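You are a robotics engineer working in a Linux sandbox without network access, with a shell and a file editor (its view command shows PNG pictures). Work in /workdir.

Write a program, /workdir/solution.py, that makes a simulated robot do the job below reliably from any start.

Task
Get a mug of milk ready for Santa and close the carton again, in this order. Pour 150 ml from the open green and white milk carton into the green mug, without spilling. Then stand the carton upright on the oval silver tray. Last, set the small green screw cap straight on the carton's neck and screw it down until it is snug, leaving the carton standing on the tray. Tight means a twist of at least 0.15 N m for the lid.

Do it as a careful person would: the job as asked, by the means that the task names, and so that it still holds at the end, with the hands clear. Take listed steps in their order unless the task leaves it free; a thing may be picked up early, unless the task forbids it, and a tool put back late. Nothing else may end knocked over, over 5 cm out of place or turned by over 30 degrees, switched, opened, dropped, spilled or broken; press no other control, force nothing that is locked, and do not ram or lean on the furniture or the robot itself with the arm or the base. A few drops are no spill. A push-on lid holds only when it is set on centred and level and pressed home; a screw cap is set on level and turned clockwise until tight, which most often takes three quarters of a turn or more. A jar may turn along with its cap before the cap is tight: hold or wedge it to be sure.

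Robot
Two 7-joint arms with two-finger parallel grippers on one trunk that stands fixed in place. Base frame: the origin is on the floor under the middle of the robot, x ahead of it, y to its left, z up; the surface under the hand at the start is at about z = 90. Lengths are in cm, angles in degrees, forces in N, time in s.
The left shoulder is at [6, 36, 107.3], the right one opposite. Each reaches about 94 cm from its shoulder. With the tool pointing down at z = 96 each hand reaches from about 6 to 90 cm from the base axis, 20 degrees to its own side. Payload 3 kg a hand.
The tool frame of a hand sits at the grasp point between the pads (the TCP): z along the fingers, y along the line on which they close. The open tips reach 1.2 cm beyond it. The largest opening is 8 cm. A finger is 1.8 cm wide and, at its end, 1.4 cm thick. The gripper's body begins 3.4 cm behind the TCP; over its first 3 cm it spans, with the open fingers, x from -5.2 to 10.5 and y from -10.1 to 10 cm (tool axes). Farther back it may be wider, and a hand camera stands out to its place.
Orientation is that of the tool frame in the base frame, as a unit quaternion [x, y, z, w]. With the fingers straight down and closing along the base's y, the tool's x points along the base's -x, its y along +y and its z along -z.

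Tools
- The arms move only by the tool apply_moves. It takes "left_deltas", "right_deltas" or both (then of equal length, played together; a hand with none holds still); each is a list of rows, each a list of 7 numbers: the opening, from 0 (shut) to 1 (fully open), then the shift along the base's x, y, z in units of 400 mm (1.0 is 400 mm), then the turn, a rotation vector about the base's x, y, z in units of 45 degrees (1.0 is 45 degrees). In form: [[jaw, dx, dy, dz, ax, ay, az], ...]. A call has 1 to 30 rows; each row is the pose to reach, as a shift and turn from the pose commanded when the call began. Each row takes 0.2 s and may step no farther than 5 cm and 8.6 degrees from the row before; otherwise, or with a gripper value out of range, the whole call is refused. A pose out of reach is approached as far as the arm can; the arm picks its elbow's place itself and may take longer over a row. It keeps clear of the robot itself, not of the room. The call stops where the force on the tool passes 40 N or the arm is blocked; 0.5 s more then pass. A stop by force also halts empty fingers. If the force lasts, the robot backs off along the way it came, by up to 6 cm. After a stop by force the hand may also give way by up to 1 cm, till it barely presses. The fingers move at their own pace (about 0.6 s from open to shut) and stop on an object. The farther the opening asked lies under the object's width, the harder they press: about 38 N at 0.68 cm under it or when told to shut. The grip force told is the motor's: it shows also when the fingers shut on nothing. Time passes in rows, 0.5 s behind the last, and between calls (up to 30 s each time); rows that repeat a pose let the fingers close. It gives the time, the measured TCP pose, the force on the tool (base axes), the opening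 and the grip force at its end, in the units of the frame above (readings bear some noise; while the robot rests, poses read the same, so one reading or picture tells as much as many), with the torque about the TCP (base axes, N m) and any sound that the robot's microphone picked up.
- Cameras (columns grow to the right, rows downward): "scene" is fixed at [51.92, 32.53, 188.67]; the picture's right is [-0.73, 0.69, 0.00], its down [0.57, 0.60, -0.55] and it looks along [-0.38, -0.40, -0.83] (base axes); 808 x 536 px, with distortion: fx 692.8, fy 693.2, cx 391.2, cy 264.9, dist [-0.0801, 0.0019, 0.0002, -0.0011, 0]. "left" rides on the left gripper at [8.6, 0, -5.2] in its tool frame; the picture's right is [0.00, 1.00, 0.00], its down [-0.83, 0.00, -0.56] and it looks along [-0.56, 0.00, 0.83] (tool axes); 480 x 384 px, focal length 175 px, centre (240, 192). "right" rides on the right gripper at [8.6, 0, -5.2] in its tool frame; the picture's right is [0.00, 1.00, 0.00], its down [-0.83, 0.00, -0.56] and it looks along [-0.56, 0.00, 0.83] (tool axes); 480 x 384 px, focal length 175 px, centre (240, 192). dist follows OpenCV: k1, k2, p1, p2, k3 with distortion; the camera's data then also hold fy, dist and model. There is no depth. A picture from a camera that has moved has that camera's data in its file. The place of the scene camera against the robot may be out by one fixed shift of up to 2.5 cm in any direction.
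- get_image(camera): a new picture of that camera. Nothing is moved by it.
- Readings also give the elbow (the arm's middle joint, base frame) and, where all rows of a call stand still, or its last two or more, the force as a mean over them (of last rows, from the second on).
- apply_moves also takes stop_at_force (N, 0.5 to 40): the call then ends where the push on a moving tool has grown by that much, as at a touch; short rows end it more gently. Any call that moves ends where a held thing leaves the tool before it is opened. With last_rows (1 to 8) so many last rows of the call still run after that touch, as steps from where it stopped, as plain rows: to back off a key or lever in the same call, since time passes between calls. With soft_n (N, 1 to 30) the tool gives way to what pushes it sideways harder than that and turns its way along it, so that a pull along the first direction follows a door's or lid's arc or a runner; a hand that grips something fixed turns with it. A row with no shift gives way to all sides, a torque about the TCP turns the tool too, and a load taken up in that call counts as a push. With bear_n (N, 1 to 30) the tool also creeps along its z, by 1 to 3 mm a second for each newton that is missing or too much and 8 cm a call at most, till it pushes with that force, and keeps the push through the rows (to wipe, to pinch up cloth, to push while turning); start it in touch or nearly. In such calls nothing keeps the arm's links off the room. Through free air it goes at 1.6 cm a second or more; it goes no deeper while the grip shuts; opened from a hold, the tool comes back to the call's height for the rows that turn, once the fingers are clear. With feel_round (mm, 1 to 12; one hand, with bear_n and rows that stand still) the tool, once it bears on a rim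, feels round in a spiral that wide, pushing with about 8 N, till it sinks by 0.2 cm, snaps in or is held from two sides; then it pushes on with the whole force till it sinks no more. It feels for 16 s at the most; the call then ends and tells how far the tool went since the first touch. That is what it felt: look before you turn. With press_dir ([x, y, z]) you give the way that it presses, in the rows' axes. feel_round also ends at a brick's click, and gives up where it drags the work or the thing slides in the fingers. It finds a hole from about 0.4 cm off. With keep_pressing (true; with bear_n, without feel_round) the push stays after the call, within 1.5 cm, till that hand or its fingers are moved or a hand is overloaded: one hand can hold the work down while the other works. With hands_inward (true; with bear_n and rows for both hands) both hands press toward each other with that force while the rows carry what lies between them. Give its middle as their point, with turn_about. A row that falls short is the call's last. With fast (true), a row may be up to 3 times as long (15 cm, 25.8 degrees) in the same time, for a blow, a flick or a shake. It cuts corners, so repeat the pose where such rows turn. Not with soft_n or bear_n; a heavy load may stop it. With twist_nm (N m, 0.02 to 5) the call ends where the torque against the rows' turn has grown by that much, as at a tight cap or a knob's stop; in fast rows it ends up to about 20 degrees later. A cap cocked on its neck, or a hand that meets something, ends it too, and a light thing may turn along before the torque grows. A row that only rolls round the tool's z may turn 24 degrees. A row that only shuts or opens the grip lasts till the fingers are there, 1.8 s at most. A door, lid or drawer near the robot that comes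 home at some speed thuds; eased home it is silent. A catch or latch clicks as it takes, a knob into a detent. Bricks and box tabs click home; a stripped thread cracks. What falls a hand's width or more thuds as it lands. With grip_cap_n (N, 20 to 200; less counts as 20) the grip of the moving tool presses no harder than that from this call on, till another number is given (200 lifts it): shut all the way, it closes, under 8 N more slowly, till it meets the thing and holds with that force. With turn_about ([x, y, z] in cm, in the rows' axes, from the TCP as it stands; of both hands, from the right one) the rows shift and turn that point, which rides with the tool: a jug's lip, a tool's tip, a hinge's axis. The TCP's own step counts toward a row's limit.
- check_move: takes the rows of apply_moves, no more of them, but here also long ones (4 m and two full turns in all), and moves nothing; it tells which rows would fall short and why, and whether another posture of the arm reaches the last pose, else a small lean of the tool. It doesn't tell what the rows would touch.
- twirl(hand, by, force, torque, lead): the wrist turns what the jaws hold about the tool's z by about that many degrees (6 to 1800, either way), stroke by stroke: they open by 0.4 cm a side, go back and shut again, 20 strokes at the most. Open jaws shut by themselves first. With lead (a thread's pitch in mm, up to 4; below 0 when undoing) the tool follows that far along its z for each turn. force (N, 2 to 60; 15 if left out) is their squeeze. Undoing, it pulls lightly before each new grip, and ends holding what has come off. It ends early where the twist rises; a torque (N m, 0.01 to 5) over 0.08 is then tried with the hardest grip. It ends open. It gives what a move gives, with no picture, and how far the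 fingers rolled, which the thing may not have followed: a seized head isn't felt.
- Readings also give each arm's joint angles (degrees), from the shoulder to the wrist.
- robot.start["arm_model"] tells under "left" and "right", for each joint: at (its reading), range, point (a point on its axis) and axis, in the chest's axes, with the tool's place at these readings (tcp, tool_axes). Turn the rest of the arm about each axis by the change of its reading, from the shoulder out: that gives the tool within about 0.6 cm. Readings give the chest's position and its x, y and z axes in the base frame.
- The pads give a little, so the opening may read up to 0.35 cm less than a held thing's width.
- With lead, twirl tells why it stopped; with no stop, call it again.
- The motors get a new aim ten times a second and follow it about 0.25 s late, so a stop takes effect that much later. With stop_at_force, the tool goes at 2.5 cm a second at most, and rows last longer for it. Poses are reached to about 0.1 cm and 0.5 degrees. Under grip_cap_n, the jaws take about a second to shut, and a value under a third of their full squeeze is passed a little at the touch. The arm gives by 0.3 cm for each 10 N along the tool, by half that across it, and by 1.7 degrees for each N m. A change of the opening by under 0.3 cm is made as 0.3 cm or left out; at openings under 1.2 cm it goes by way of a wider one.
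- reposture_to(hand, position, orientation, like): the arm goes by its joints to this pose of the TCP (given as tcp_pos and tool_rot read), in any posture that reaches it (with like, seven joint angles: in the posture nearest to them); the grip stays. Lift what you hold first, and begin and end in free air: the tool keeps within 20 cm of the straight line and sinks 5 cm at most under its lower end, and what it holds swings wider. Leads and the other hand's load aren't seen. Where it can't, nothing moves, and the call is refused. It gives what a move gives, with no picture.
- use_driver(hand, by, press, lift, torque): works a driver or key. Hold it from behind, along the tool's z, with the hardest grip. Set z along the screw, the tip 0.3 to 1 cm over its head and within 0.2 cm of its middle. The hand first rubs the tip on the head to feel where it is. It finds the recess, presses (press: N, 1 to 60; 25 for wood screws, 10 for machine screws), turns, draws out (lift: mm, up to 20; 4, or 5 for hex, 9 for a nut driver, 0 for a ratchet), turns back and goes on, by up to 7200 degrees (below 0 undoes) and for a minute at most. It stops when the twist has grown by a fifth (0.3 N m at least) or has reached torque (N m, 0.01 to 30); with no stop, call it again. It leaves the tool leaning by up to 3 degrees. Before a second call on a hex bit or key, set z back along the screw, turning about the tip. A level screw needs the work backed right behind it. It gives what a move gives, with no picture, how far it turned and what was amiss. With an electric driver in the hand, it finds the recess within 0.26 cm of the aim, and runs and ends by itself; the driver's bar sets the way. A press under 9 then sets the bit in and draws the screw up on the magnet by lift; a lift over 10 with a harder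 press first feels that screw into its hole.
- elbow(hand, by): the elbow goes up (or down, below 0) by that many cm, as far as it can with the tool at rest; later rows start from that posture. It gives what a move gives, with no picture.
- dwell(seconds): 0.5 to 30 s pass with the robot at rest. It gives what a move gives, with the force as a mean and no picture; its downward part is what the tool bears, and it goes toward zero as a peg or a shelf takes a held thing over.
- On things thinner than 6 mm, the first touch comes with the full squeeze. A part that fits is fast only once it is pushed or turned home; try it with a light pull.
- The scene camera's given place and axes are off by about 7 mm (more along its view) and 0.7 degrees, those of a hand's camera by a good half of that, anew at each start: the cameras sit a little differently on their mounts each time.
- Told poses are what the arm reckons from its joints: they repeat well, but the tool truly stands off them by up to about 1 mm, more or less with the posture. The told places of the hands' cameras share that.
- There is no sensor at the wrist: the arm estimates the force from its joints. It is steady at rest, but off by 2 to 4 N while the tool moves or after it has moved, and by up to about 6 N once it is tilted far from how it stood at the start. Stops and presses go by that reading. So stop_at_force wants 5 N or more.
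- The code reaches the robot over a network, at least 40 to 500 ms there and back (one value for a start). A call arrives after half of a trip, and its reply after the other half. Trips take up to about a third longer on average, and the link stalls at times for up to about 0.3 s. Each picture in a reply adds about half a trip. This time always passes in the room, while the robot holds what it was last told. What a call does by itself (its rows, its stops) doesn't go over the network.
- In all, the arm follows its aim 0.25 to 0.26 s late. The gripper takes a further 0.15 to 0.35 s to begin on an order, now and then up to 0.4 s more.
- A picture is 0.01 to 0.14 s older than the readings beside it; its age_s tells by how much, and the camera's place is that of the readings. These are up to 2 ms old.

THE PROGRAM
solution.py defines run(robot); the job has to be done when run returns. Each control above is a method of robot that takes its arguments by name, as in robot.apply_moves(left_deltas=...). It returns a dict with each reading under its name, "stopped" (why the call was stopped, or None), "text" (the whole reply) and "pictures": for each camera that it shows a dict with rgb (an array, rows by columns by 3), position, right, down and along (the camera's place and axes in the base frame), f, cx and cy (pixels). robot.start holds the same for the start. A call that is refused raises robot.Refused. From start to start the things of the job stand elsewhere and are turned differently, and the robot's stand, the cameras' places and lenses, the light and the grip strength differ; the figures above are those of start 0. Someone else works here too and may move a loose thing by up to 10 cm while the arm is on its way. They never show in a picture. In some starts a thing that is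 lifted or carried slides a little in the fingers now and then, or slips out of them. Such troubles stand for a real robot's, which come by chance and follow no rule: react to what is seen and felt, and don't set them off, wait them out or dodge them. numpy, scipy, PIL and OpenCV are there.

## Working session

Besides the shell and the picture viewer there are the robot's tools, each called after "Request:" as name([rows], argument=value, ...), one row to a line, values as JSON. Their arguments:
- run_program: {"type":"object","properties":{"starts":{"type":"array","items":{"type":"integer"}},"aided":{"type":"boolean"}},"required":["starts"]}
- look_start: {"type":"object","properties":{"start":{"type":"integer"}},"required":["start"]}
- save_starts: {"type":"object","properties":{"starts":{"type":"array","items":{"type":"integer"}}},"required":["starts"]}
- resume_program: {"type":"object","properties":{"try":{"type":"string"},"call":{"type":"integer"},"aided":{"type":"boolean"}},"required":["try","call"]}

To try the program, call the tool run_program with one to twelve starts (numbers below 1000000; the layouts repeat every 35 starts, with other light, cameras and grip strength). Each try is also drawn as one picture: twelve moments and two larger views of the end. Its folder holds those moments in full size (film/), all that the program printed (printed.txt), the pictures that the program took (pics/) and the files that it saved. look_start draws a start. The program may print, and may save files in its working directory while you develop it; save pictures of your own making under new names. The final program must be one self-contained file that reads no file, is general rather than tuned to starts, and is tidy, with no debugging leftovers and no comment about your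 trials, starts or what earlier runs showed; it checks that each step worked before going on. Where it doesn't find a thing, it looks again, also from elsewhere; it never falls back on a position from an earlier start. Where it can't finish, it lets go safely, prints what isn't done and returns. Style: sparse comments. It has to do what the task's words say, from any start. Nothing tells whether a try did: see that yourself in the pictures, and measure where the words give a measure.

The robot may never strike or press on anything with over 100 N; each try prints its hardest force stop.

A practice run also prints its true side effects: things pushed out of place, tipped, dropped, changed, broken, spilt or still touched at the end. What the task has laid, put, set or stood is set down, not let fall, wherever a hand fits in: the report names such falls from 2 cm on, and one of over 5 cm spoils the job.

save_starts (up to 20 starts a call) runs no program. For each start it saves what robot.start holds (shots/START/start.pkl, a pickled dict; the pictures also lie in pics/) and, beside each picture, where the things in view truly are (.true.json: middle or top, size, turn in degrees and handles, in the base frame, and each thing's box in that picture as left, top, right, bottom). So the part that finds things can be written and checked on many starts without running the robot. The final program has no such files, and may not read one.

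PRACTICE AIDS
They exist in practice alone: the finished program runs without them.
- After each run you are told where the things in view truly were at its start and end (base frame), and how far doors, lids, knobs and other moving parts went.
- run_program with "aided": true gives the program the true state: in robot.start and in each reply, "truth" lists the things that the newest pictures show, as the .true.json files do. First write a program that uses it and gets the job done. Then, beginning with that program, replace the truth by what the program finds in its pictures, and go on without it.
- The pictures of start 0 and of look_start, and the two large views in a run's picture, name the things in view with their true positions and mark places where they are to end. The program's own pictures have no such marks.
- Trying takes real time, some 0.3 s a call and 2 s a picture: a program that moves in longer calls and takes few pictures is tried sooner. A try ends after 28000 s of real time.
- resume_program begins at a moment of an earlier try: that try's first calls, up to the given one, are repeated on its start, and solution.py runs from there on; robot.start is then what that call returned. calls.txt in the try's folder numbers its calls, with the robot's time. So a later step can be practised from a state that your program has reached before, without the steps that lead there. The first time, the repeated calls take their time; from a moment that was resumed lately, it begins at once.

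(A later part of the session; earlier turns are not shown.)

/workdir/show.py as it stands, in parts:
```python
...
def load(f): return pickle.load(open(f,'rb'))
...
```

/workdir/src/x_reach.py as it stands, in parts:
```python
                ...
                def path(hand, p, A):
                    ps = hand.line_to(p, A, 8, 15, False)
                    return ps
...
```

View /workdir/v/mugs_067.png

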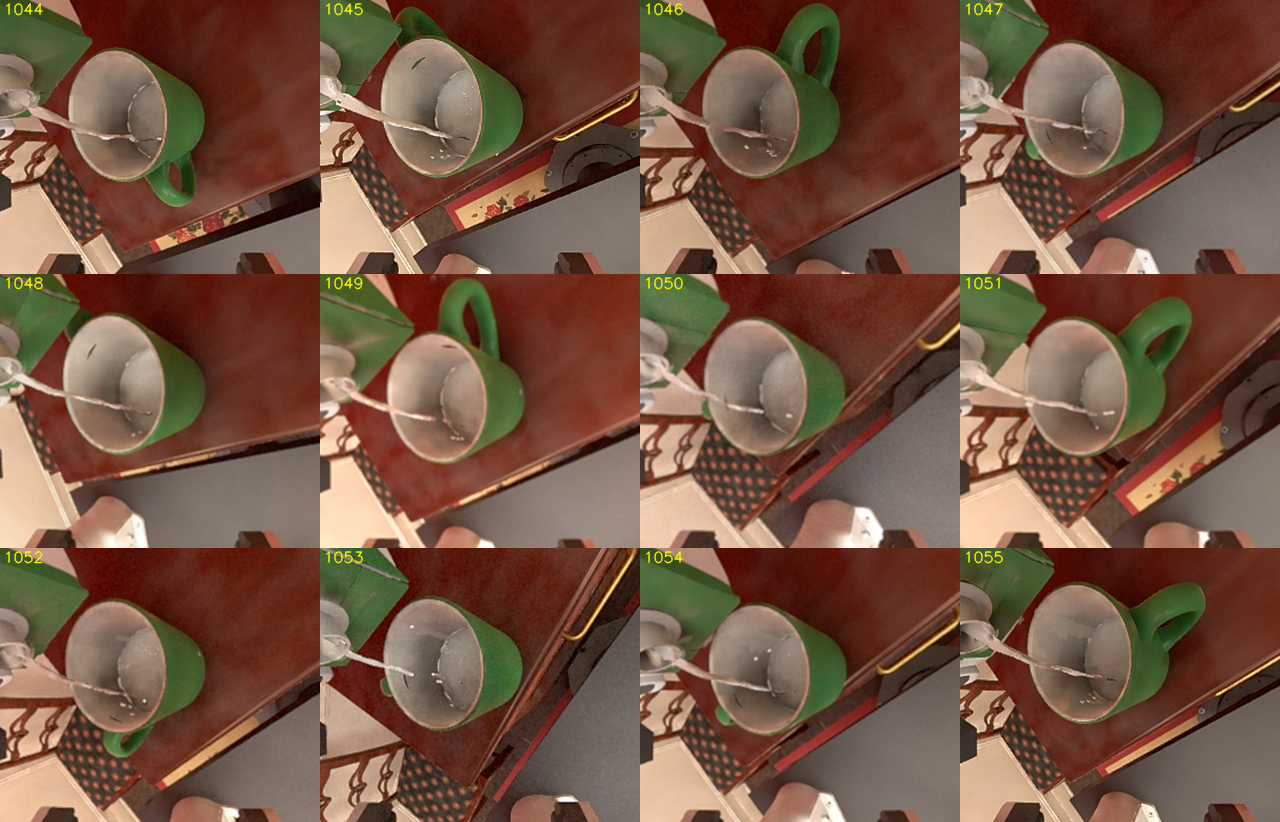

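View /workdir/v/caps_067.png

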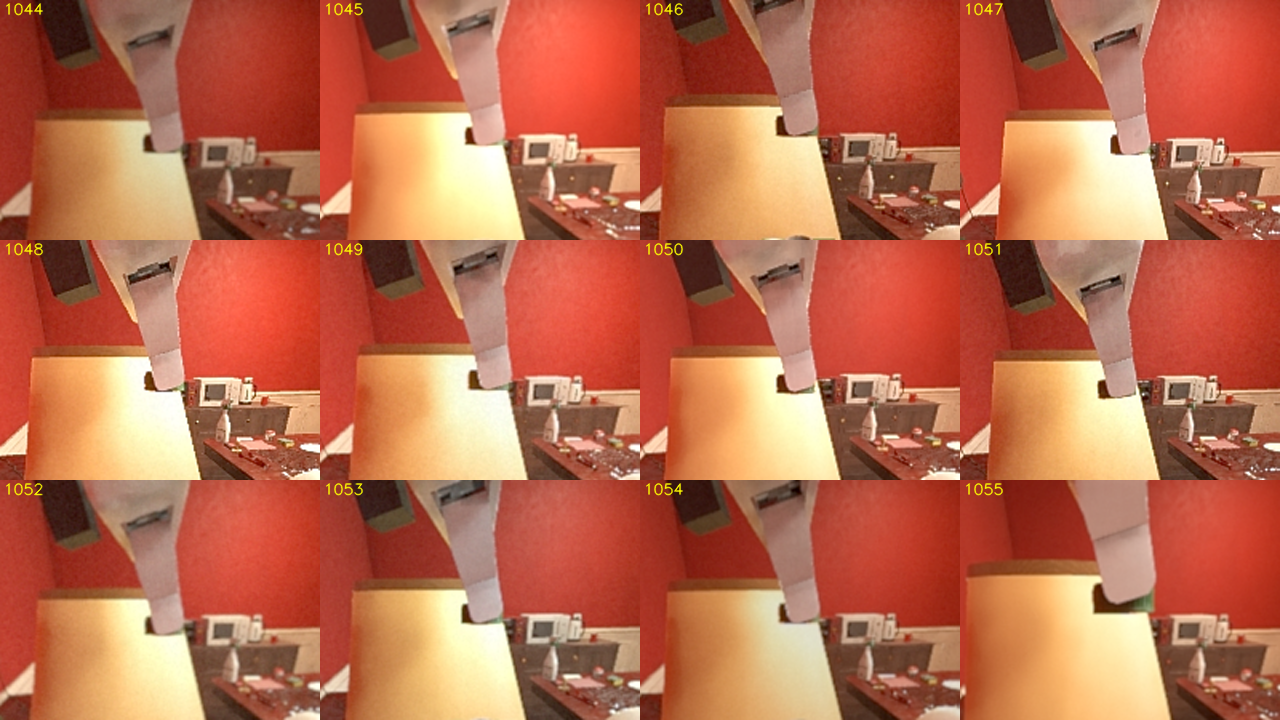

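```bash
cd /workdir && ls runs/067_start1048/pics/*.png | wc -l; grep -c get_image runs/067_start1048/calls.txt; ls runs/067_start1048/pics/*.png | tail -12 | xargs -n1 basename | tr '\n' ' '; tail -22 runs/067_start1048/calls.txt; ls runs/067_start1048/pics/*.png | xargs -n1 basename | tr '\n' ' '
```

```text
102
99
236_right.png 239_left.png 241_left.png 243_left.png 247_left.png 249_left.png 250_right.png 253_left.png 254_right.png 256_left.png 257_right.png 266_left.png 217 228.4 s get_image
218 230.0 s apply_moves
219 230.1 s get_image
220 230.2 s get_image
221 231.6 s apply_moves
222 231.7 s get_image
223 231.8 s get_image
224 232.7 s apply_moves
225 232.7 s get_image
226 232.9 s get_image
227 235.2 s apply_moves
228 236.8 s apply_moves
229 238.6 s apply_moves
230 240.0 s apply_moves
231 276.8 s twirl
232 278.2 s apply_moves
233 279.9 s apply_moves
234 280.0 s get_image
235 281.9 s apply_moves
236 283.6 s apply_moves
237 285.6 s apply_moves
238 288.8 s apply_moves
000_left.png 000_right.png 000_scene.png 003_right.png 007_left.png 010_left.png 012_left.png 015_left.png 025_left.png 029_left.png 031_left.png 033_left.png 038_left.png 041_left.png 044_left.png 051_right.png 053_right.png 061_right.png 066_left.png 073_right.png 075_right.png 076_right.png 078_right.png 081_right.png 083_right.png 085_right.png 088_right.png 090_right.png 091_left.png 093_right.png 094_left.png 096_right.png 098_right.png 101_right.png 103_right.png 104_left.png 106_right.png 108_right.png 110_right.png 112_right.png 113_left.png 115_right.png 118_right.png 120_right.png 122_right.png 124_right.png 125_left.png 127_right.png 128_right.png 130_right.png 133_right.png 135_right.png 137_right.png 139_right.png 141_right.png 143_right.png 145_right.png 147_right.png 150_right.png 152_right.png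 154_right.png 156_right.png 158_right.png 160_right.png 162_right.png 165_right.png 167_right.png 169_right.png 171_right.png 173_right.png 175_right.png 177_right.png 179_right.png 182_right.png 184_right.png 186_right.png 188_right.png 190_right.png 194_right.png 201_right.png 204_left.png 205_right.png 207_left.png 215_right.png 218_right.png 221_right.png 225_right.png 230_right.png 232_right.png 234_right.png 236_right.png 239_left.png 241_left.png 243_left.png 247_left.png 249_left.png 250_right.png 253_left.png 254_right.png 256_left.png 257_right.png 266_left.png 
```

```bash
cd /workdir && cat > dev/check_final.py <<'E'
import sys,glob,os,re,json,cv2,numpy as np
run=sys.argv[1]
def lab(im,t):
    im=np.ascontiguousarray(im); cv2.putText(im,t,(3,14),0,.5,(0,255,255),1,cv2.LINE_AA); return im
def rd(f): return np.clip(255*(cv2.imread(f)/255.)**.75,0,255).astype(np.uint8)
mugs,caps=[],[]
for d in sorted(glob.glob(f'runs/{run}_start*')):
    n=d.split('start')[1]
    calls=[l.split() for l in open(d+'/calls.txt')]
    dw=[int(c[0]) for c in calls if c[-1]=='dwell'][-1]
    gi=[int(c[0]) for c in calls if c[-1]=='get_image']
    pics=[f for f in sorted(glob.glob(d+'/pics/*.png')) if not os.path.basename(f).startswith('000')]
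    assert len(gi)==len(pics),(n,len(gi),len(pics))
    m=[f for k,f in zip(gi,pics) if k>dw][0]
    mugs.append(lab(cv2.resize(rd(m)[20:260,100:380],(320,274),interpolation=cv2.INTER_CUBIC),n))
    caps.append(lab(cv2.resize(rd(pics[-1])[100:250,140:340],(320,240),interpolation=cv2.INTER_CUBIC),n))
for name,ims in (('mugs',mugs),('caps',caps)):
    ims+=[ims[0]*0]*(-len(ims)%4)
    cv2.imwrite(f'v/{name}_{run}.png',np.vstack([np.hstack(ims[i:i+4]) for i in range(0,len(ims),4)]))
E
python3 dev/check_final.py 067
```

```text
(no output)
```

View /workdir/v/mugs_067.png

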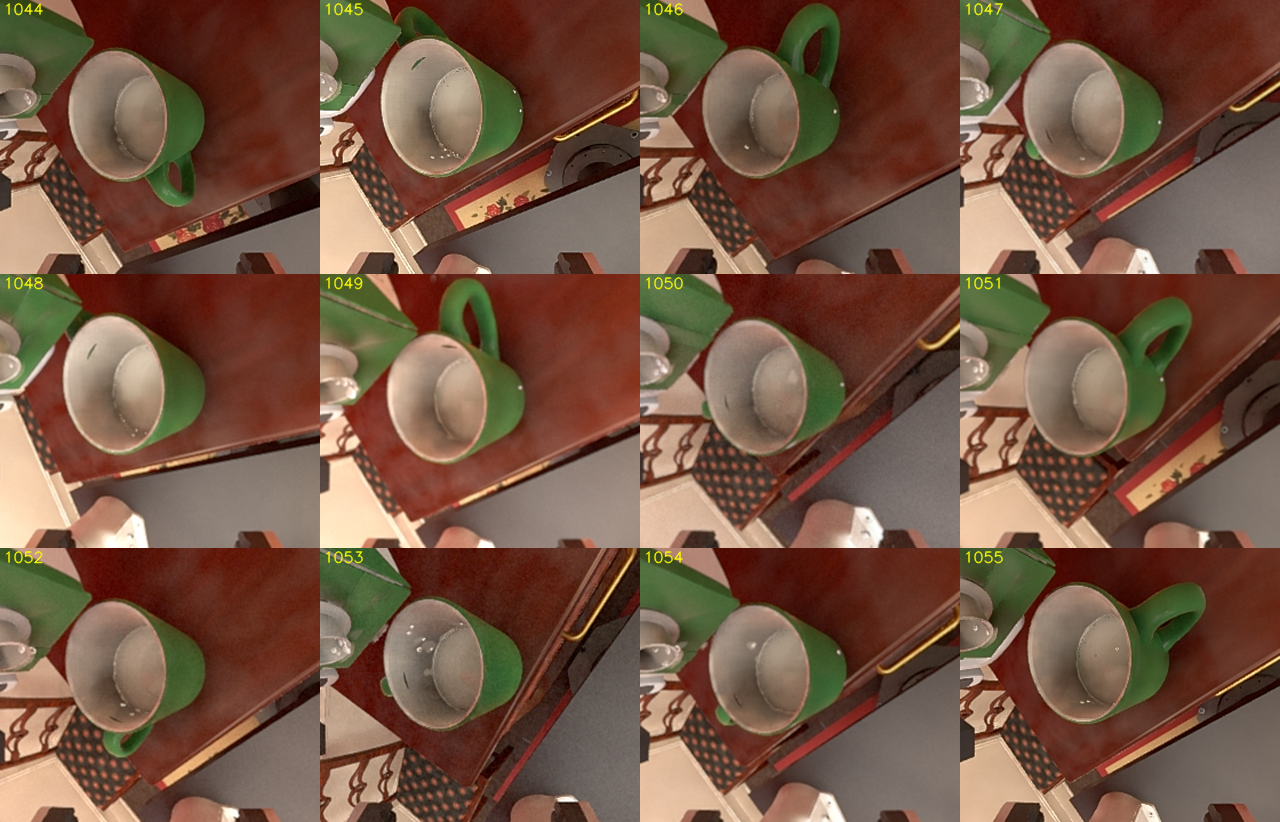

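View /workdir/v/caps_067.png

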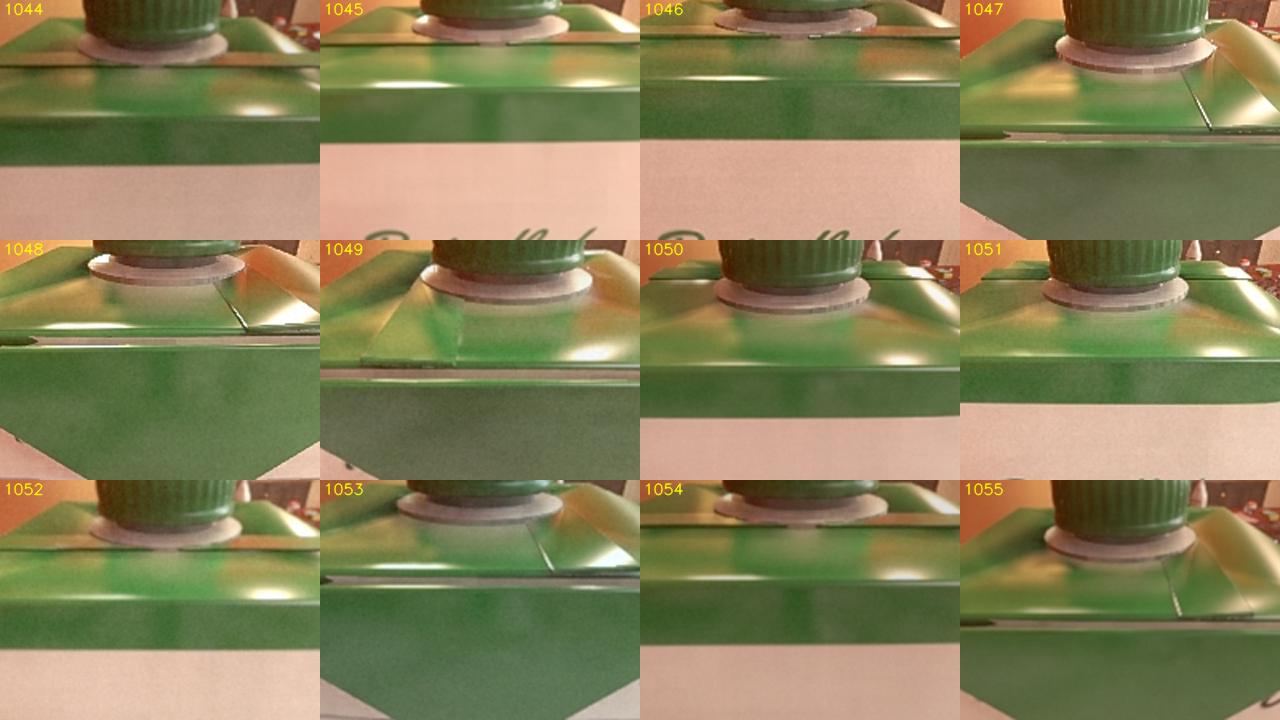

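```bash
cd /workdir && cat > dev/seq.py <<'E'
import sys,glob,os,json,cv2,numpy as np
def seq(d):
    calls=[l.split() for l in open(d+'/calls.txt')]
    gi=[(int(c[0]),float(c[1])) for c in calls if c[-1]=='get_image']
    pics=[f for f in sorted(glob.glob(d+'/pics/*.png')) if not os.path.basename(f).startswith('000')]
    return [(k,t,f,json.load(open(f[:-3]+'json'))['position']) for (k,t),f in zip(gi,pics)]
if __name__=='__main__':
    for d in sys.argv[1:]:
        S=seq(d); out=[]; last=None
        for k,t,f,p in S:
            h='L' if 'left' in f else 'R'; key=(h,tuple(np.round(p,0)))
            if key!=last: out.append(f"{k}{h}({p[0]:.0f},{p[1]:.0f},{p[2]:.0f})")
            last=key
        print(d,' '.join(out)); print()
E
python3 dev/seq.py runs/067_start1055 runs/067_start1054 runs/067_start1048 runs/067_start1049 runs/067_start1051
```

```text
runs/067_start1055 2R(33,-35,146) 5L(31,2,145) 7L(32,14,131) 11L(39,4,129) 13L(37,2,120) 15L(36,2,114) 19L(32,-3,117) 27L(32,-3,127) 30L(45,18,127) 35R(21,2,126) 37R(26,8,111) 43R(26,0,136) 47L(41,13,127) 52R(18,-5,126) 54R(23,2,111) 68L(30,14,108) 70R(23,2,111) 71L(30,15,107) 73R(23,2,111) 80L(29,15,105) 82R(23,2,111) 89L(29,15,105) 91R(23,2,111) 163R(33,-35,146) 165L(31,-14,128) 166R(33,-35,146) 168L(28,-31,128) 175R(31,-20,138) 177R(19,-22,131) 180R(20,-22,111) 184R(19,-22,102) 188R(20,-22,99) 190R(20,-22,102) 192R(20,-22,131) 198R(31,-20,138) 200R(19,-22,131) 203R(20,-22,111) 207R(20,-22,102) 211R(20,-22,99) 213R(20,-22,102) 215R(20,-22,131) 217R(19,-35,131) 219L(30,-16,124) 221L(29,-23,122) 223L(29,-25,115) 227L(28,-31,115) 230R(19,-36,125) 232L(28,-31,115) 233R(19,-36,124) 235L(28,-31,115) 236R(19,-36,124) 238L(28,-31,115) 239R(19,-36,124) 241L(28,-31,115) 242R(19,-36,124) 244L(28,-31,115) 245R(19,-36,124) 254L(28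,-31,115)

runs/067_start1054 3R(33,-35,146) 6L(31,2,145) 8L(25,10,131) 12L(32,7,129) 14L(31,4,120) 16L(31,4,114) 20L(29,-2,117) 22L(29,-2,127) 25L(37,14,127) 30R(14,-3,126) 32R(19,3,111) 46L(27,16,108) 48R(19,3,111) 49L(27,16,107) 51R(19,3,111) 58L(26,16,105) 60R(19,3,111) 67L(26,16,105) 69R(19,3,111) 119R(33,-35,146) 121L(31,-13,127) 122R(33,-35,146) 124L(28,-31,127) 131R(31,-20,138) 133R(21,-23,131) 136R(21,-23,111) 140R(21,-23,102) 144R(21,-23,99) 146R(21,-23,102) 148R(21,-23,131) 150R(20,-35,131) 152L(31,-15,124) 154L(30,-22,122) 156L(29,-25,116) 160L(28,-30,116) 163R(20,-35,125) 165L(28,-30,116) 166R(20,-35,124) 174L(28,-30,116)

runs/067_start1048 3R(33,-35,146) 6L(31,2,145) 8L(25,8,131) 10L(23,-1,132) 12L(23,-1,122) 20L(19,-5,129) 23L(34,4,129) 25L(33,1,120) 27L(32,1,114) 31L(29,-4,117) 33L(29,-4,127) 36L(35,16,127) 41R(19,-8,126) 43R(22,-0,111) 49R(18,-6,136) 53L(38,13,127) 58R(23,-11,126) 60R(26,-3,111) 74L(28,11,108) 76R(26,-3,111) 77L(28,12,107) 79R(26,-3,111) 86L(28,12,105) 88R(26,-3,111) 95L(28,12,105) 97R(26,-3,111) 106L(28,11,105) 108R(26,-3,111) 121R(25,-3,111) 123R(26,-3,111) 131R(25,-3,111) 133R(26,-3,111) 145R(25,-3,111) 147R(26,-3,111) 153R(25,-3,111) 155R(26,-3,111) 176R(33,-35,146) 178L(31,-13,127) 179R(33,-35,146) 181L(28,-31,127) 188R(31,-20,138) 190R(20,-22,131) 193R(20,-22,111) 197R(20,-22,102) 201R(20,-22,99) 203R(20,-22,102) 205R(20,-22,131) 207R(20,-36,131) 209L(31,-16,124) 211L(30,-23,122) 213L(29,-25,115) 217L(28,-31,115) 220R(20,-36,125) 222L(28,-31,115) 223R(20,-35,124) 225L(28,-31,115) 226R(20,-35,124) 234L(28,-31,115)

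runs/067_start1049 3R(33,-35,146) 6L(31,2,145) 8L(28,12,131) 12L(30,7,129) 14L(30,4,120) 16L(30,4,114) 20L(30,-2,117) 22L(30,-2,127) 25L(40,16,127) 30R(17,-1,126) 32R(22,5,111) 38R(22,-2,136) 42L(42,10,127) 47R(21,-9,126) 49R(25,-3,111) 63L(31,11,108) 65R(25,-3,111) 66L(31,11,107) 68R(25,-3,111) 75L(31,11,105) 77R(25,-3,111) 84L(31,11,105) 86R(25,-3,111) 162R(33,-35,146) 164L(31,-13,127) 165R(33,-35,146) 167L(28,-31,127) 174R(31,-20,138) 176R(21,-23,131) 179R(21,-23,111) 183R(21,-23,102) 187R(21,-23,99) 189R(21,-23,102) 191R(21,-23,131) 193R(20,-36,131) 195L(31,-16,124) 197L(29,-23,122) 199L(29,-25,115) 203L(28,-31,115) 206R(20,-36,125) 208L(28,-31,115) 209R(20,-35,124) 217L(28,-31,115)

runs/067_start1051 3R(33,-35,146) 5L(31,2,145) 7L(33,8,131) 11L(33,5,129) 13L(34,2,120) 15L(34,2,114) 19L(34,-4,117) 21L(34,-4,127) 24L(45,13,127) 29R(23,-5,126) 31R(28,1,111) 37R(27,-6,136) 41L(44,19,127) 46R(19,5,126) 48R(25,10,111) 62L(34,23,108) 64R(25,10,111) 65L(34,23,107) 67R(25,10,111) 74L(33,23,105) 76R(25,10,111) 83L(33,23,105) 85R(25,10,111) 94L(33,23,105) 96R(25,10,111) 154R(33,-35,146) 156L(36,-18,128) 157R(33,-35,146) 159L(33,-36,128) 166R(31,-20,138) 168R(25,-27,131) 171R(25,-27,111) 175R(25,-27,102) 179R(25,-27,99) 181R(25,-27,102) 183R(25,-27,131) 185R(25,-40,131) 187L(36,-20,124) 189L(35,-27,122) 191L(34,-30,115) 195L(33,-35,115) 198R(25,-40,125) 200L(33,-35,115) 201R(24,-40,124) 209L(33,-35,115)
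```

```bash
cd /workdir && sed -n 186,200p runs/067_start1055/calls.txt | tr '\n' ';' && python3 - <<'E'
import sys; sys.path.insert(0,'dev')
import importlib.util,cv2,numpy as np
sp=importlib.util.spec_from_file_location('sq','dev/seq.py'); sq=importlib.util.module_from_spec(sp); sp.loader.exec_module(sq)
def get(n,k,box=None):
    f=[x for x in sq.seq(f'runs/067_start{n}') if x[0]==k][0]
    im=np.clip(255*(cv2.imread(f[2])/255.)**.75,0,255).astype(np.uint8)
    if box: im=im[box[1]:box[3],box[0]:box[2]]
    im=cv2.resize(im,(320,256),interpolation=cv2.INTER_CUBIC)
    cv2.putText(im,f'{n} c{k} {f[1]:.0f}s',(3,14),0,.5,(0,255,255),1,cv2.LINE_AA); return im
b=(180,230,300,326)
rows=[[get(1055,k,b) for k in (188,190,192,211)]]
for n,ks in ((1055,(7,35,37,43)),(1048,(8,41,43,49)),(1049,(8,30,32,38)),(1051,(7,29,31,37))):
    rows.append([get(n,k) for k in ks])
cv2.imwrite('v/a.png',np.vstack([np.hstack(r) for r in rows]))
E
```

```text
186 202.0 s apply_moves;187 203.8 s apply_moves;188 204.0 s get_image;189 204.8 s apply_moves;190 205.0 s get_image;191 207.9 s apply_moves;192 208.0 s get_image;193 210.9 s apply_moves;194 212.6 s apply_moves;195 214.5 s apply_moves;196 217.7 s apply_moves;197 219.9 s apply_moves;198 220.0 s get_image;199 222.5 s apply_moves;200 222.6 s get_image;
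```

View /workdir/v/a.png

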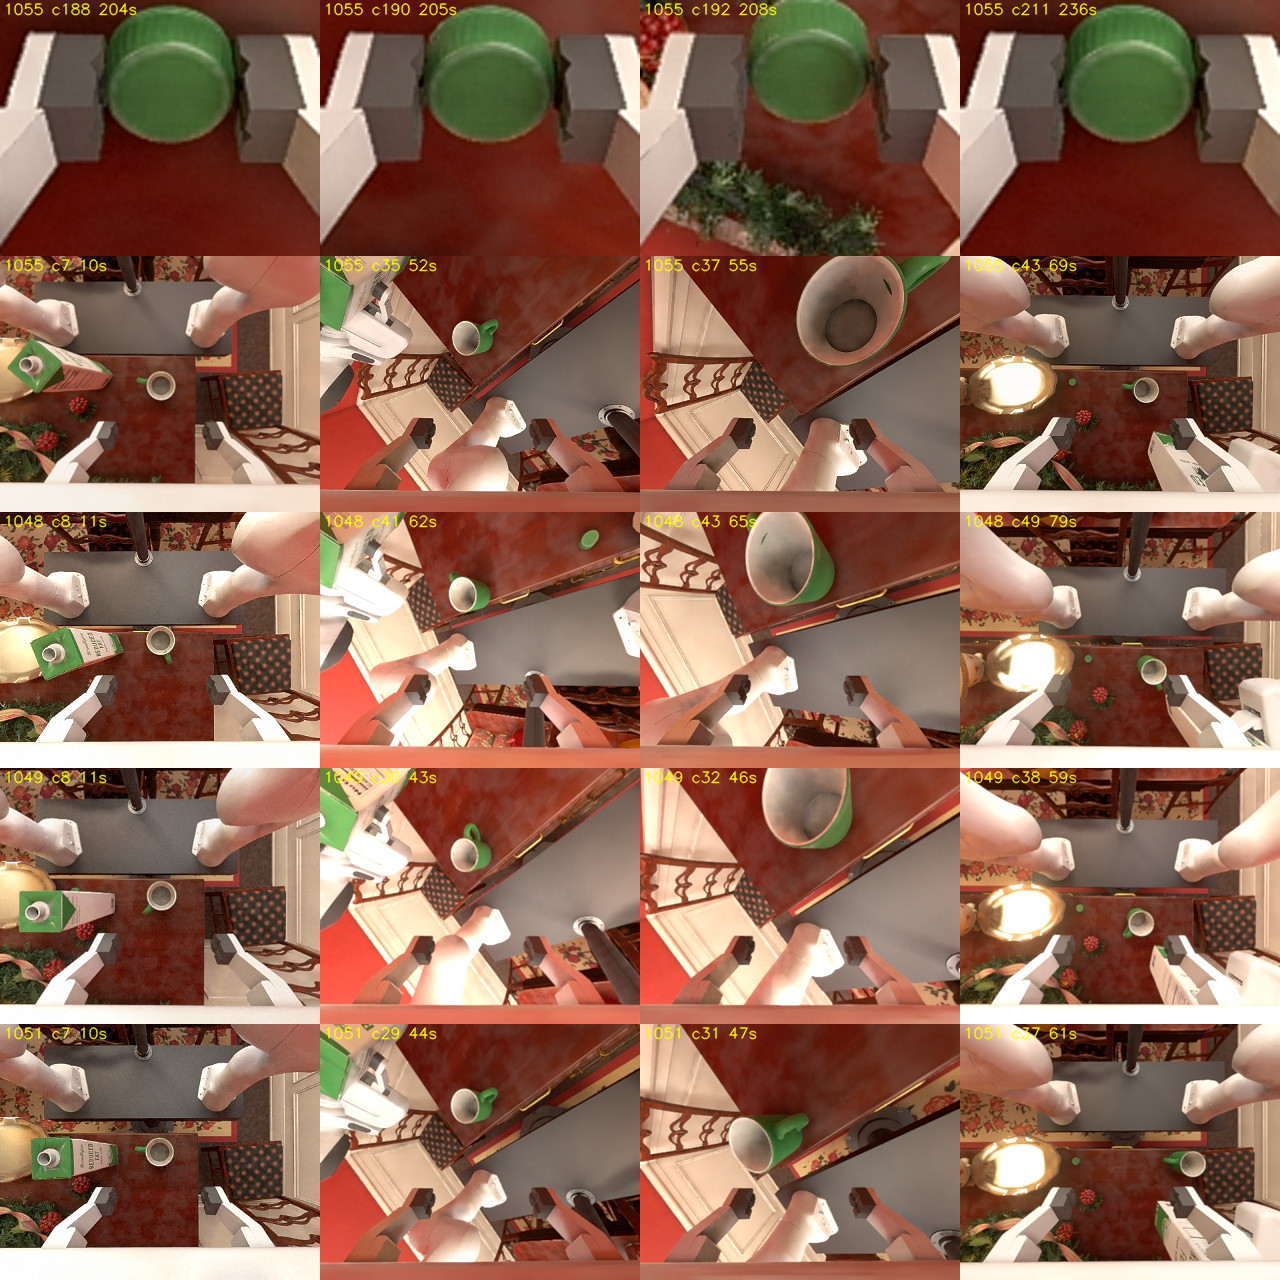

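Request:
run_program(starts=[1056,1057,1058,1059,1060,1061,1062,1063,1064,1065,1066,1067])

```text
start 1056: the program ran to its end; ended at 1335 s after 640 calls; force stops 0; side effects: none; picture: runs/068_start1056/film.png
truly, at the start (base frame, cm): milk carton middle [35.6, 10.3, 101.6], turned 108.0 degrees; mug middle [34.1, 23.7, 94.7], turned 108.0 degrees; silver tray middle [27.4, -33.8, 91.7], turned -80.0 degrees; fir garland middle [58.2, -40.2, 103.3], turned -90.0 degrees; berry sprig middle [40.9, -8.5, 92.7], turned -80.0 degrees
truly, at the end (base frame, cm): milk carton middle [35.7, 11.4, 101.6], turned 81.0 degrees; mug middle [26.7, 25.6, 94.7], turned 109.0 degrees; silver tray middle [27.4, -33.8, 91.7], turned -80.0 degrees; berry sprig middle [40.9, -8.5, 92.7], turned -80.0 degrees; lid middle [26.0, -13.0, 90.5], turned -90.0 degrees; table lamp middle [29.9, -54.8, 107.5], turned -90.0 degrees
truly, parts that move: left sideboard drawer slides from 0 (shut) to 340 (open) mm: 0 at the start, 0 to 0 on the way, 0 at the end
Stopped: the mug does not stay in its place. Not done: pour the milk, stand the carton on the tray, screw the cap on.

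start 1057: the program ran to its end; ended at 321 s after 224 calls; force stops 0; side effects: none; picture: runs/068_start1057/film.png
truly, at the start (base frame, cm): milk carton middle [34.8, -9.2, 101.6], turned -175.0 degrees; mug middle [36.9, 1.8, 94.7], turned 178.0 degrees; silver tray middle [32.4, -43.8, 91.7], turned -80.0 degrees; table lamp middle [34.9, -64.8, 107.5], turned -90.0 degrees; fir garland middle [63.2, -50.2, 103.3], turned -90.0 degrees; berry sprig middle [45.9, -18.5, 92.7], turned -80.0 degrees; lid middle [31.0, -23.0, 90.5], turned -90.0 degrees
truly, at the end (base frame, cm): milk carton middle [31.9, -41.5, 103.6], turned 170.0 degrees; mug middle [36.2, -6.4, 94.7], turned 178.0 degrees; silver tray middle [32.4, -43.8, 91.7], turned -80.0 degrees; lid middle [31.9, -41.5, 115.0], turned -54.0 degrees; berry sprig middle [45.9, -18.5, 92.7], turned -80.0 degrees; table lamp middle [34.9, -64.8, 107.5], turned -90.0 degrees
truly, parts that move: left sideboard drawer slides from 0 (shut) to 340 (open) mm: 0 at the start, 0 to 0 on the way, 0 at the end
The mug holds about 153 ml.
Done.

start 1058: the program ran to its end; ended at 263 s after 221 calls; force stops 0; side effects: none; picture: runs/068_start1058/film.png
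truly, at the start (base frame, cm): milk carton middle [30.0, -3.0, 101.6], turned -90.0 degrees; mug middle [30.0, 11.8, 94.7], turned 55.0 degrees; silver tray middle [27.4, -33.8, 91.7], turned -80.0 degrees; fir garland middle [58.2, -40.2, 103.3], turned -90.0 degrees; table lamp middle [29.9, -54.8, 107.5], turned -90.0 degrees; berry sprig middle [40.9, -8.5, 92.7], turned -80.0 degrees
truly, at the end (base frame, cm): milk carton middle [26.9, -31.6, 103.6], turned -100.0 degrees; mug middle [30.9, 17.5, 94.7], turned 56.0 degrees; silver tray middle [27.4, -33.8, 91.7], turned -80.0 degrees; lid middle [26.9, -31.6, 115.0], turned -41.0 degrees; berry sprig middle [40.9, -8.5, 92.7], turned -80.0 degrees; table lamp middle [29.9, -54.8, 107.5], turned -90.0 degrees; left sideboard drawer middle [42.2, 6.4, 76.1], slid to 0.0 (shut 0.0, open 34.0)
truly, parts that move: left sideboard drawer slides from 0 (shut) to 340 (open) mm: 0 at the start, 0 to 0 on the way, 0 at the end; wide sideboard drawer slides from 0 (shut) to 340 (open) mm: 0 at the start, 0 to 0 on the way, 0 at the end
The mug holds about 150 ml.
Done.

start 1059: the program ran to its end; ended at 186 s after 140 calls; force stops 1, the hardest at 40 N; side effects: none; picture: runs/068_start1059/film.png
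truly, at the start (base frame, cm): milk carton middle [26.9, -4.1, 101.6], turned 5.0 degrees; mug middle [27.2, 11.0, 94.7], turned 121.0 degrees; silver tray middle [27.4, -33.8, 91.7], turned -80.0 degrees; table lamp middle [29.9, -54.8, 107.5], turned -90.0 degrees; berry sprig middle [40.9, -8.5, 92.7], turned -80.0 degrees
truly, at the end (base frame, cm): milk carton middle [27.6, 0.8, 101.6], turned -13.0 degrees; mug middle [27.2, 11.0, 94.7], turned 121.0 degrees; silver tray middle [27.4, -33.8, 91.7], turned -80.0 degrees; berry sprig middle [40.9, -8.5, 92.7], turned -80.0 degrees; lid middle [26.0, -13.0, 90.5], turned -90.0 degrees; table lamp middle [29.9, -54.8, 107.5], turned -90.0 degrees; left sideboard drawer middle [42.2, 6.4, 76.1], slid to 0.0 (shut 0.0, open 34.0)
truly, parts that move: left sideboard drawer slides from 0 (shut) to 340 (open) mm: 0 at the start, 0 to 0 on the way, 0 at the end
The mug holds about 150 ml.
Stopped: the left hand did not get where it should: stopped in row 5 (left hand): the force on the tool passed its limit at 40 N (the readings are from after the stop); the commanded pose is now the measured one. Not done: stand the carton on the tray, screw the cap on.

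start 1060: the program ran to its end; ended at 241 s after 190 calls; force stops 0; side effects: none; picture: runs/068_start1060/film.png
truly, at the start (base frame, cm): milk carton middle [25.3, -4.9, 101.6], turned -133.0 degrees; mug middle [31.2, 24.0, 94.7], turned 46.0 degrees; silver tray middle [27.4, -33.8, 91.7], turned -80.0 degrees; fir garland middle [58.2, -40.2, 103.3], turned -90.0 degrees; table lamp middle [29.9, -54.8, 107.5], turned -90.0 degrees; berry sprig middle [40.9, -8.5, 92.7], turned -80.0 degrees
truly, at the end (base frame, cm): milk carton middle [27.1, -31.8, 103.6], turned -100.0 degrees; mug middle [31.2, 24.0, 94.7], turned 46.0 degrees; silver tray middle [27.4, -33.8, 91.7], turned -80.0 degrees; lid middle [27.1, -31.8, 115.0], turned -55.0 degrees; berry sprig middle [40.9, -8.5, 92.7], turned -80.0 degrees; table lamp middle [29.9, -54.8, 107.5], turned -90.0 degrees
truly, parts that move: left sideboard drawer slides from 0 (shut) to 340 (open) mm: 0 at the start, 0 to 0 on the way, 0 at the end
The mug holds about 146 ml.
Done.

start 1061: the program ran to its end; ended at 248 s after 190 calls; force stops 0; side effects: none; picture: runs/068_start1061/film.png
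truly, at the start (base frame, cm): milk carton middle [27.3, -6.7, 101.6], turned -104.0 degrees; mug middle [32.7, 18.7, 94.7], turned 151.0 degrees; silver tray middle [27.4, -38.8, 91.7], turned -80.0 degrees; berry sprig middle [40.9, -13.5, 92.7], turned -80.0 degrees; fir garland middle [58.2, -45.2, 103.3], turned -90.0 degrees; table lamp middle [29.9, -59.8, 107.5], turned -90.0 degrees
truly, at the end (base frame, cm): milk carton middle [26.8, -36.6, 103.6], turned -100.0 degrees; mug middle [32.7, 18.7, 94.7], turned 151.0 degrees; silver tray middle [27.4, -38.8, 91.7], turned -80.0 degrees; lid middle [26.8, -36.6, 115.0], turned -40.0 degrees; berry sprig middle [40.9, -13.5, 92.7], turned -80.0 degrees; table lamp middle [29.9, -59.8, 107.5], turned -90.0 degrees; left sideboard drawer middle [42.2, 1.4, 76.1], slid to 0.0 (shut 0.0, open 34.0)
truly, parts that move: left sideboard drawer slides from 0 (shut) to 340 (open) mm: 0 at the start, 0 to 0 on the way, 0 at the end; wide sideboard drawer slides from 0 (shut) to 340 (open) mm: 0 at the start, 0 to 0 on the way, 0 at the end
The mug holds about 148 ml.
Done.

start 1062: the program ran to its end; ended at 241 s after 213 calls; force stops 0; side effects: none; picture: runs/068_start1062/film.png
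truly, at the start (base frame, cm): milk carton middle [32.7, -10.0, 101.6], turned 8.0 degrees; mug middle [37.3, 14.5, 94.7], turned -33.0 degrees; silver tray middle [32.4, -43.8, 91.7], turned -80.0 degrees; table lamp middle [34.9, -64.8, 107.5], turned -90.0 degrees; fir garland middle [63.2, -50.2, 103.3], turned -90.0 degrees
truly, at the end (base frame, cm): milk carton middle [32.1, -40.8, 103.6], turned -10.0 degrees; mug middle [37.3, 14.5, 94.7], turned -33.0 degrees; silver tray middle [32.4, -43.8, 91.7], turned -80.0 degrees; lid middle [32.1, -40.8, 115.0], turned -55.0 degrees; berry sprig middle [45.9, -18.5, 92.7], turned -80.0 degrees; table lamp middle [34.9, -64.8, 107.5], turned -90.0 degrees; left sideboard drawer middle [47.2, -3.6, 76.1], slid to 0.0 (shut 0.0, open 34.0)
truly, parts that move: left sideboard drawer slides from 0 (shut) to 340 (open) mm: 0 at the start, 0 to 0 on the way, 0 at the end
The mug holds about 148 ml.
Done.

start 1063: the program ran to its end; ended at 253 s after 208 calls; force stops 0; side effects: none; picture: runs/068_start1063/film.png
truly, at the start (base frame, cm): milk carton middle [28.0, -7.3, 101.6], turned -128.0 degrees; mug middle [32.5, 11.2, 94.7], turned 136.0 degrees; silver tray middle [27.4, -38.8, 91.7], turned -80.0 degrees; table lamp middle [29.9, -59.8, 107.5], turned -90.0 degrees; fir garland middle [58.2, -45.2, 103.3], turned -90.0 degrees; berry sprig middle [40.9, -13.5, 92.7], turned -80.0 degrees
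truly, at the end (base frame, cm): milk carton middle [26.8, -36.7, 103.6], turned -100.0 degrees; mug middle [32.5, 11.2, 94.7], turned 136.0 degrees; silver tray middle [27.4, -38.8, 91.7], turned -80.0 degrees; lid middle [26.8, -36.7, 115.1], turned -54.0 degrees; berry sprig middle [40.9, -13.5, 92.7], turned -80.0 degrees; table lamp middle [29.9, -59.8, 107.5], turned -90.0 degrees; left sideboard drawer middle [42.2, 1.4, 76.1], slid to 0.0 (shut 0.0, open 34.0)
truly, parts that move: left sideboard drawer slides from 0 (shut) to 340 (open) mm: 0 at the start, 0 to 0 on the way, 0 at the end
The mug holds about 150 ml.
Done.

start 1064: the program ran to its end; ended at 277 s after 247 calls; force stops 0; side effects: none; picture: runs/068_start1064/film.png
truly, at the start (base frame, cm): milk carton middle [23.9, -1.7, 101.6], turned -93.0 degrees; mug middle [32.3, 19.4, 94.7], turned -41.0 degrees; silver tray middle [27.4, -33.8, 91.7], turned -80.0 degrees; fir garland middle [58.2, -40.2, 103.3], turned -90.0 degrees; table lamp middle [29.9, -54.8, 107.5], turned -90.0 degrees; berry sprig middle [40.9, -8.5, 92.7], turned -80.0 degrees
truly, at the end (base frame, cm): milk carton middle [26.8, -31.6, 103.6], turned -101.0 degrees; mug middle [32.3, 19.4, 94.7], turned -41.0 degrees; silver tray middle [27.4, -33.8, 91.7], turned -80.0 degrees; lid middle [26.8, -31.6, 115.0], turned -58.0 degrees; berry sprig middle [40.9, -8.5, 92.7], turned -80.0 degrees; table lamp middle [29.9, -54.8, 107.5], turned -90.0 degrees; left sideboard drawer middle [42.2, 6.4, 76.1], slid to 0.0 (shut 0.0, open 34.0)
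truly, parts that move: left sideboard drawer slides from 0 (shut) to 340 (open) mm: 0 at the start, 0 to 0 on the way, 0 at the end; wide sideboard drawer slides from 0 (shut) to 340 (open) mm: 0 at the start, 0 to 0 on the way, 0 at the end
The mug holds about 153 ml.
Done.

start 1065: the program ran to its end; ended at 296 s after 186 calls; force stops 0; side effects: none; picture: runs/068_start1065/film.png
truly, at the start (base frame, cm): milk carton middle [28.2, -8.2, 101.6], turned -121.0 degrees; mug middle [33.0, 5.0, 94.7], turned -135.0 degrees; silver tray middle [27.4, -38.8, 91.7], turned -80.0 degrees; berry sprig middle [40.9, -13.5, 92.7], turned -80.0 degrees; table lamp middle [29.9, -59.8, 107.5], turned -90.0 degrees; fir garland middle [58.2, -45.2, 103.3], turned -90.0 degrees
truly, at the end (base frame, cm): milk carton middle [26.9, -36.4, 103.6], turned -100.0 degrees; mug middle [33.0, 5.0, 94.7], turned -135.0 degrees; silver tray middle [27.4, -38.8, 91.7], turned -80.0 degrees; lid middle [26.9, -36.4, 115.0], turned -55.0 degrees; berry sprig middle [40.9, -13.5, 92.7], turned -80.0 degrees; table lamp middle [29.9, -59.8, 107.5], turned -90.0 degrees; left sideboard drawer middle [42.2, 1.4, 76.1], slid to 0.0 (shut 0.0, open 34.0)
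truly, parts that move: left sideboard drawer slides from 0 (shut) to 340 (open) mm: 0 at the start, 0 to 0 on the way, 0 at the end; wide sideboard drawer slides from 0 (shut) to 340 (open) mm: 0 at the start, 0 to 0 on the way, 0 at the end
The mug holds about 151 ml.
Done.

start 1066: the program ran to its end; ended at 270 s after 233 calls; force stops 0; side effects: none; picture: runs/068_start1066/film.png
truly, at the start (base frame, cm): milk carton middle [26.6, -1.0, 101.6], turned 101.0 degrees; mug middle [32.9, 12.5, 94.7], turned 160.0 degrees; silver tray middle [27.4, -38.8, 91.7], turned -80.0 degrees; table lamp middle [29.9, -59.8, 107.5], turned -90.0 degrees; fir garland middle [58.2, -45.2, 103.3], turned -90.0 degrees; berry sprig middle [40.9, -13.5, 92.7], turned -80.0 degrees
truly, at the end (base frame, cm): milk carton middle [26.9, -36.7, 103.6], turned 80.0 degrees; mug middle [31.0, 3.9, 94.7], turned 160.0 degrees; silver tray middle [27.4, -38.8, 91.7], turned -80.0 degrees; lid middle [26.9, -36.7, 115.0], turned -54.0 degrees; berry sprig middle [40.9, -13.5, 92.7], turned -80.0 degrees; table lamp middle [29.9, -59.8, 107.5], turned -90.0 degrees; left sideboard drawer middle [42.2, 1.4, 76.1], slid to 0.0 (shut 0.0, open 34.0)
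truly, parts that move: left sideboard drawer slides from 0 (shut) to 340 (open) mm: 0 at the start, 0 to 0 on the way, 0 at the end
The mug holds about 150 ml.
Done.

start 1067: the program ran to its end; ended at 384 s after 290 calls; force stops 0; side effects: none; picture: runs/068_start1067/film.png
truly, at the start (base frame, cm): milk carton middle [34.9, -3.3, 101.6], turned 128.0 degrees; mug middle [36.1, 16.3, 94.7], turned -137.0 degrees; silver tray middle [32.4, -43.8, 91.7], turned -80.0 degrees; table lamp middle [34.9, -64.8, 107.5], turned -90.0 degrees; berry sprig middle [45.9, -18.5, 92.7], turned -80.0 degrees; fir garland middle [63.2, -50.2, 103.3], turned -90.0 degrees; lid middle [31.0, -23.0, 90.5], turned -90.0 degrees
truly, at the end (base frame, cm): milk carton middle [32.1, -41.0, 103.6], turned 170.0 degrees; mug middle [36.1, 16.3, 94.7], turned -137.0 degrees; silver tray middle [32.4, -43.8, 91.7], turned -80.0 degrees; lid middle [32.1, -41.0, 115.0], turned -37.0 degrees; berry sprig middle [45.9, -18.5, 92.7], turned -80.0 degrees; table lamp middle [34.9, -64.8, 107.5], turned -90.0 degrees; left sideboard drawer middle [47.2, -3.6, 76.1], slid to 0.0 (shut 0.0, open 34.0)
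truly, parts that move: left sideboard drawer slides from 0 (shut) to 340 (open) mm: 0 at the start, 0 to 0 on the way, 0 at the end; wide sideboard drawer slides from 0 (shut) to 340 (open) mm: 0 at the start, 0 to 0 on the way, 0 at the end
The mug holds about 151 ml.
Done.
```

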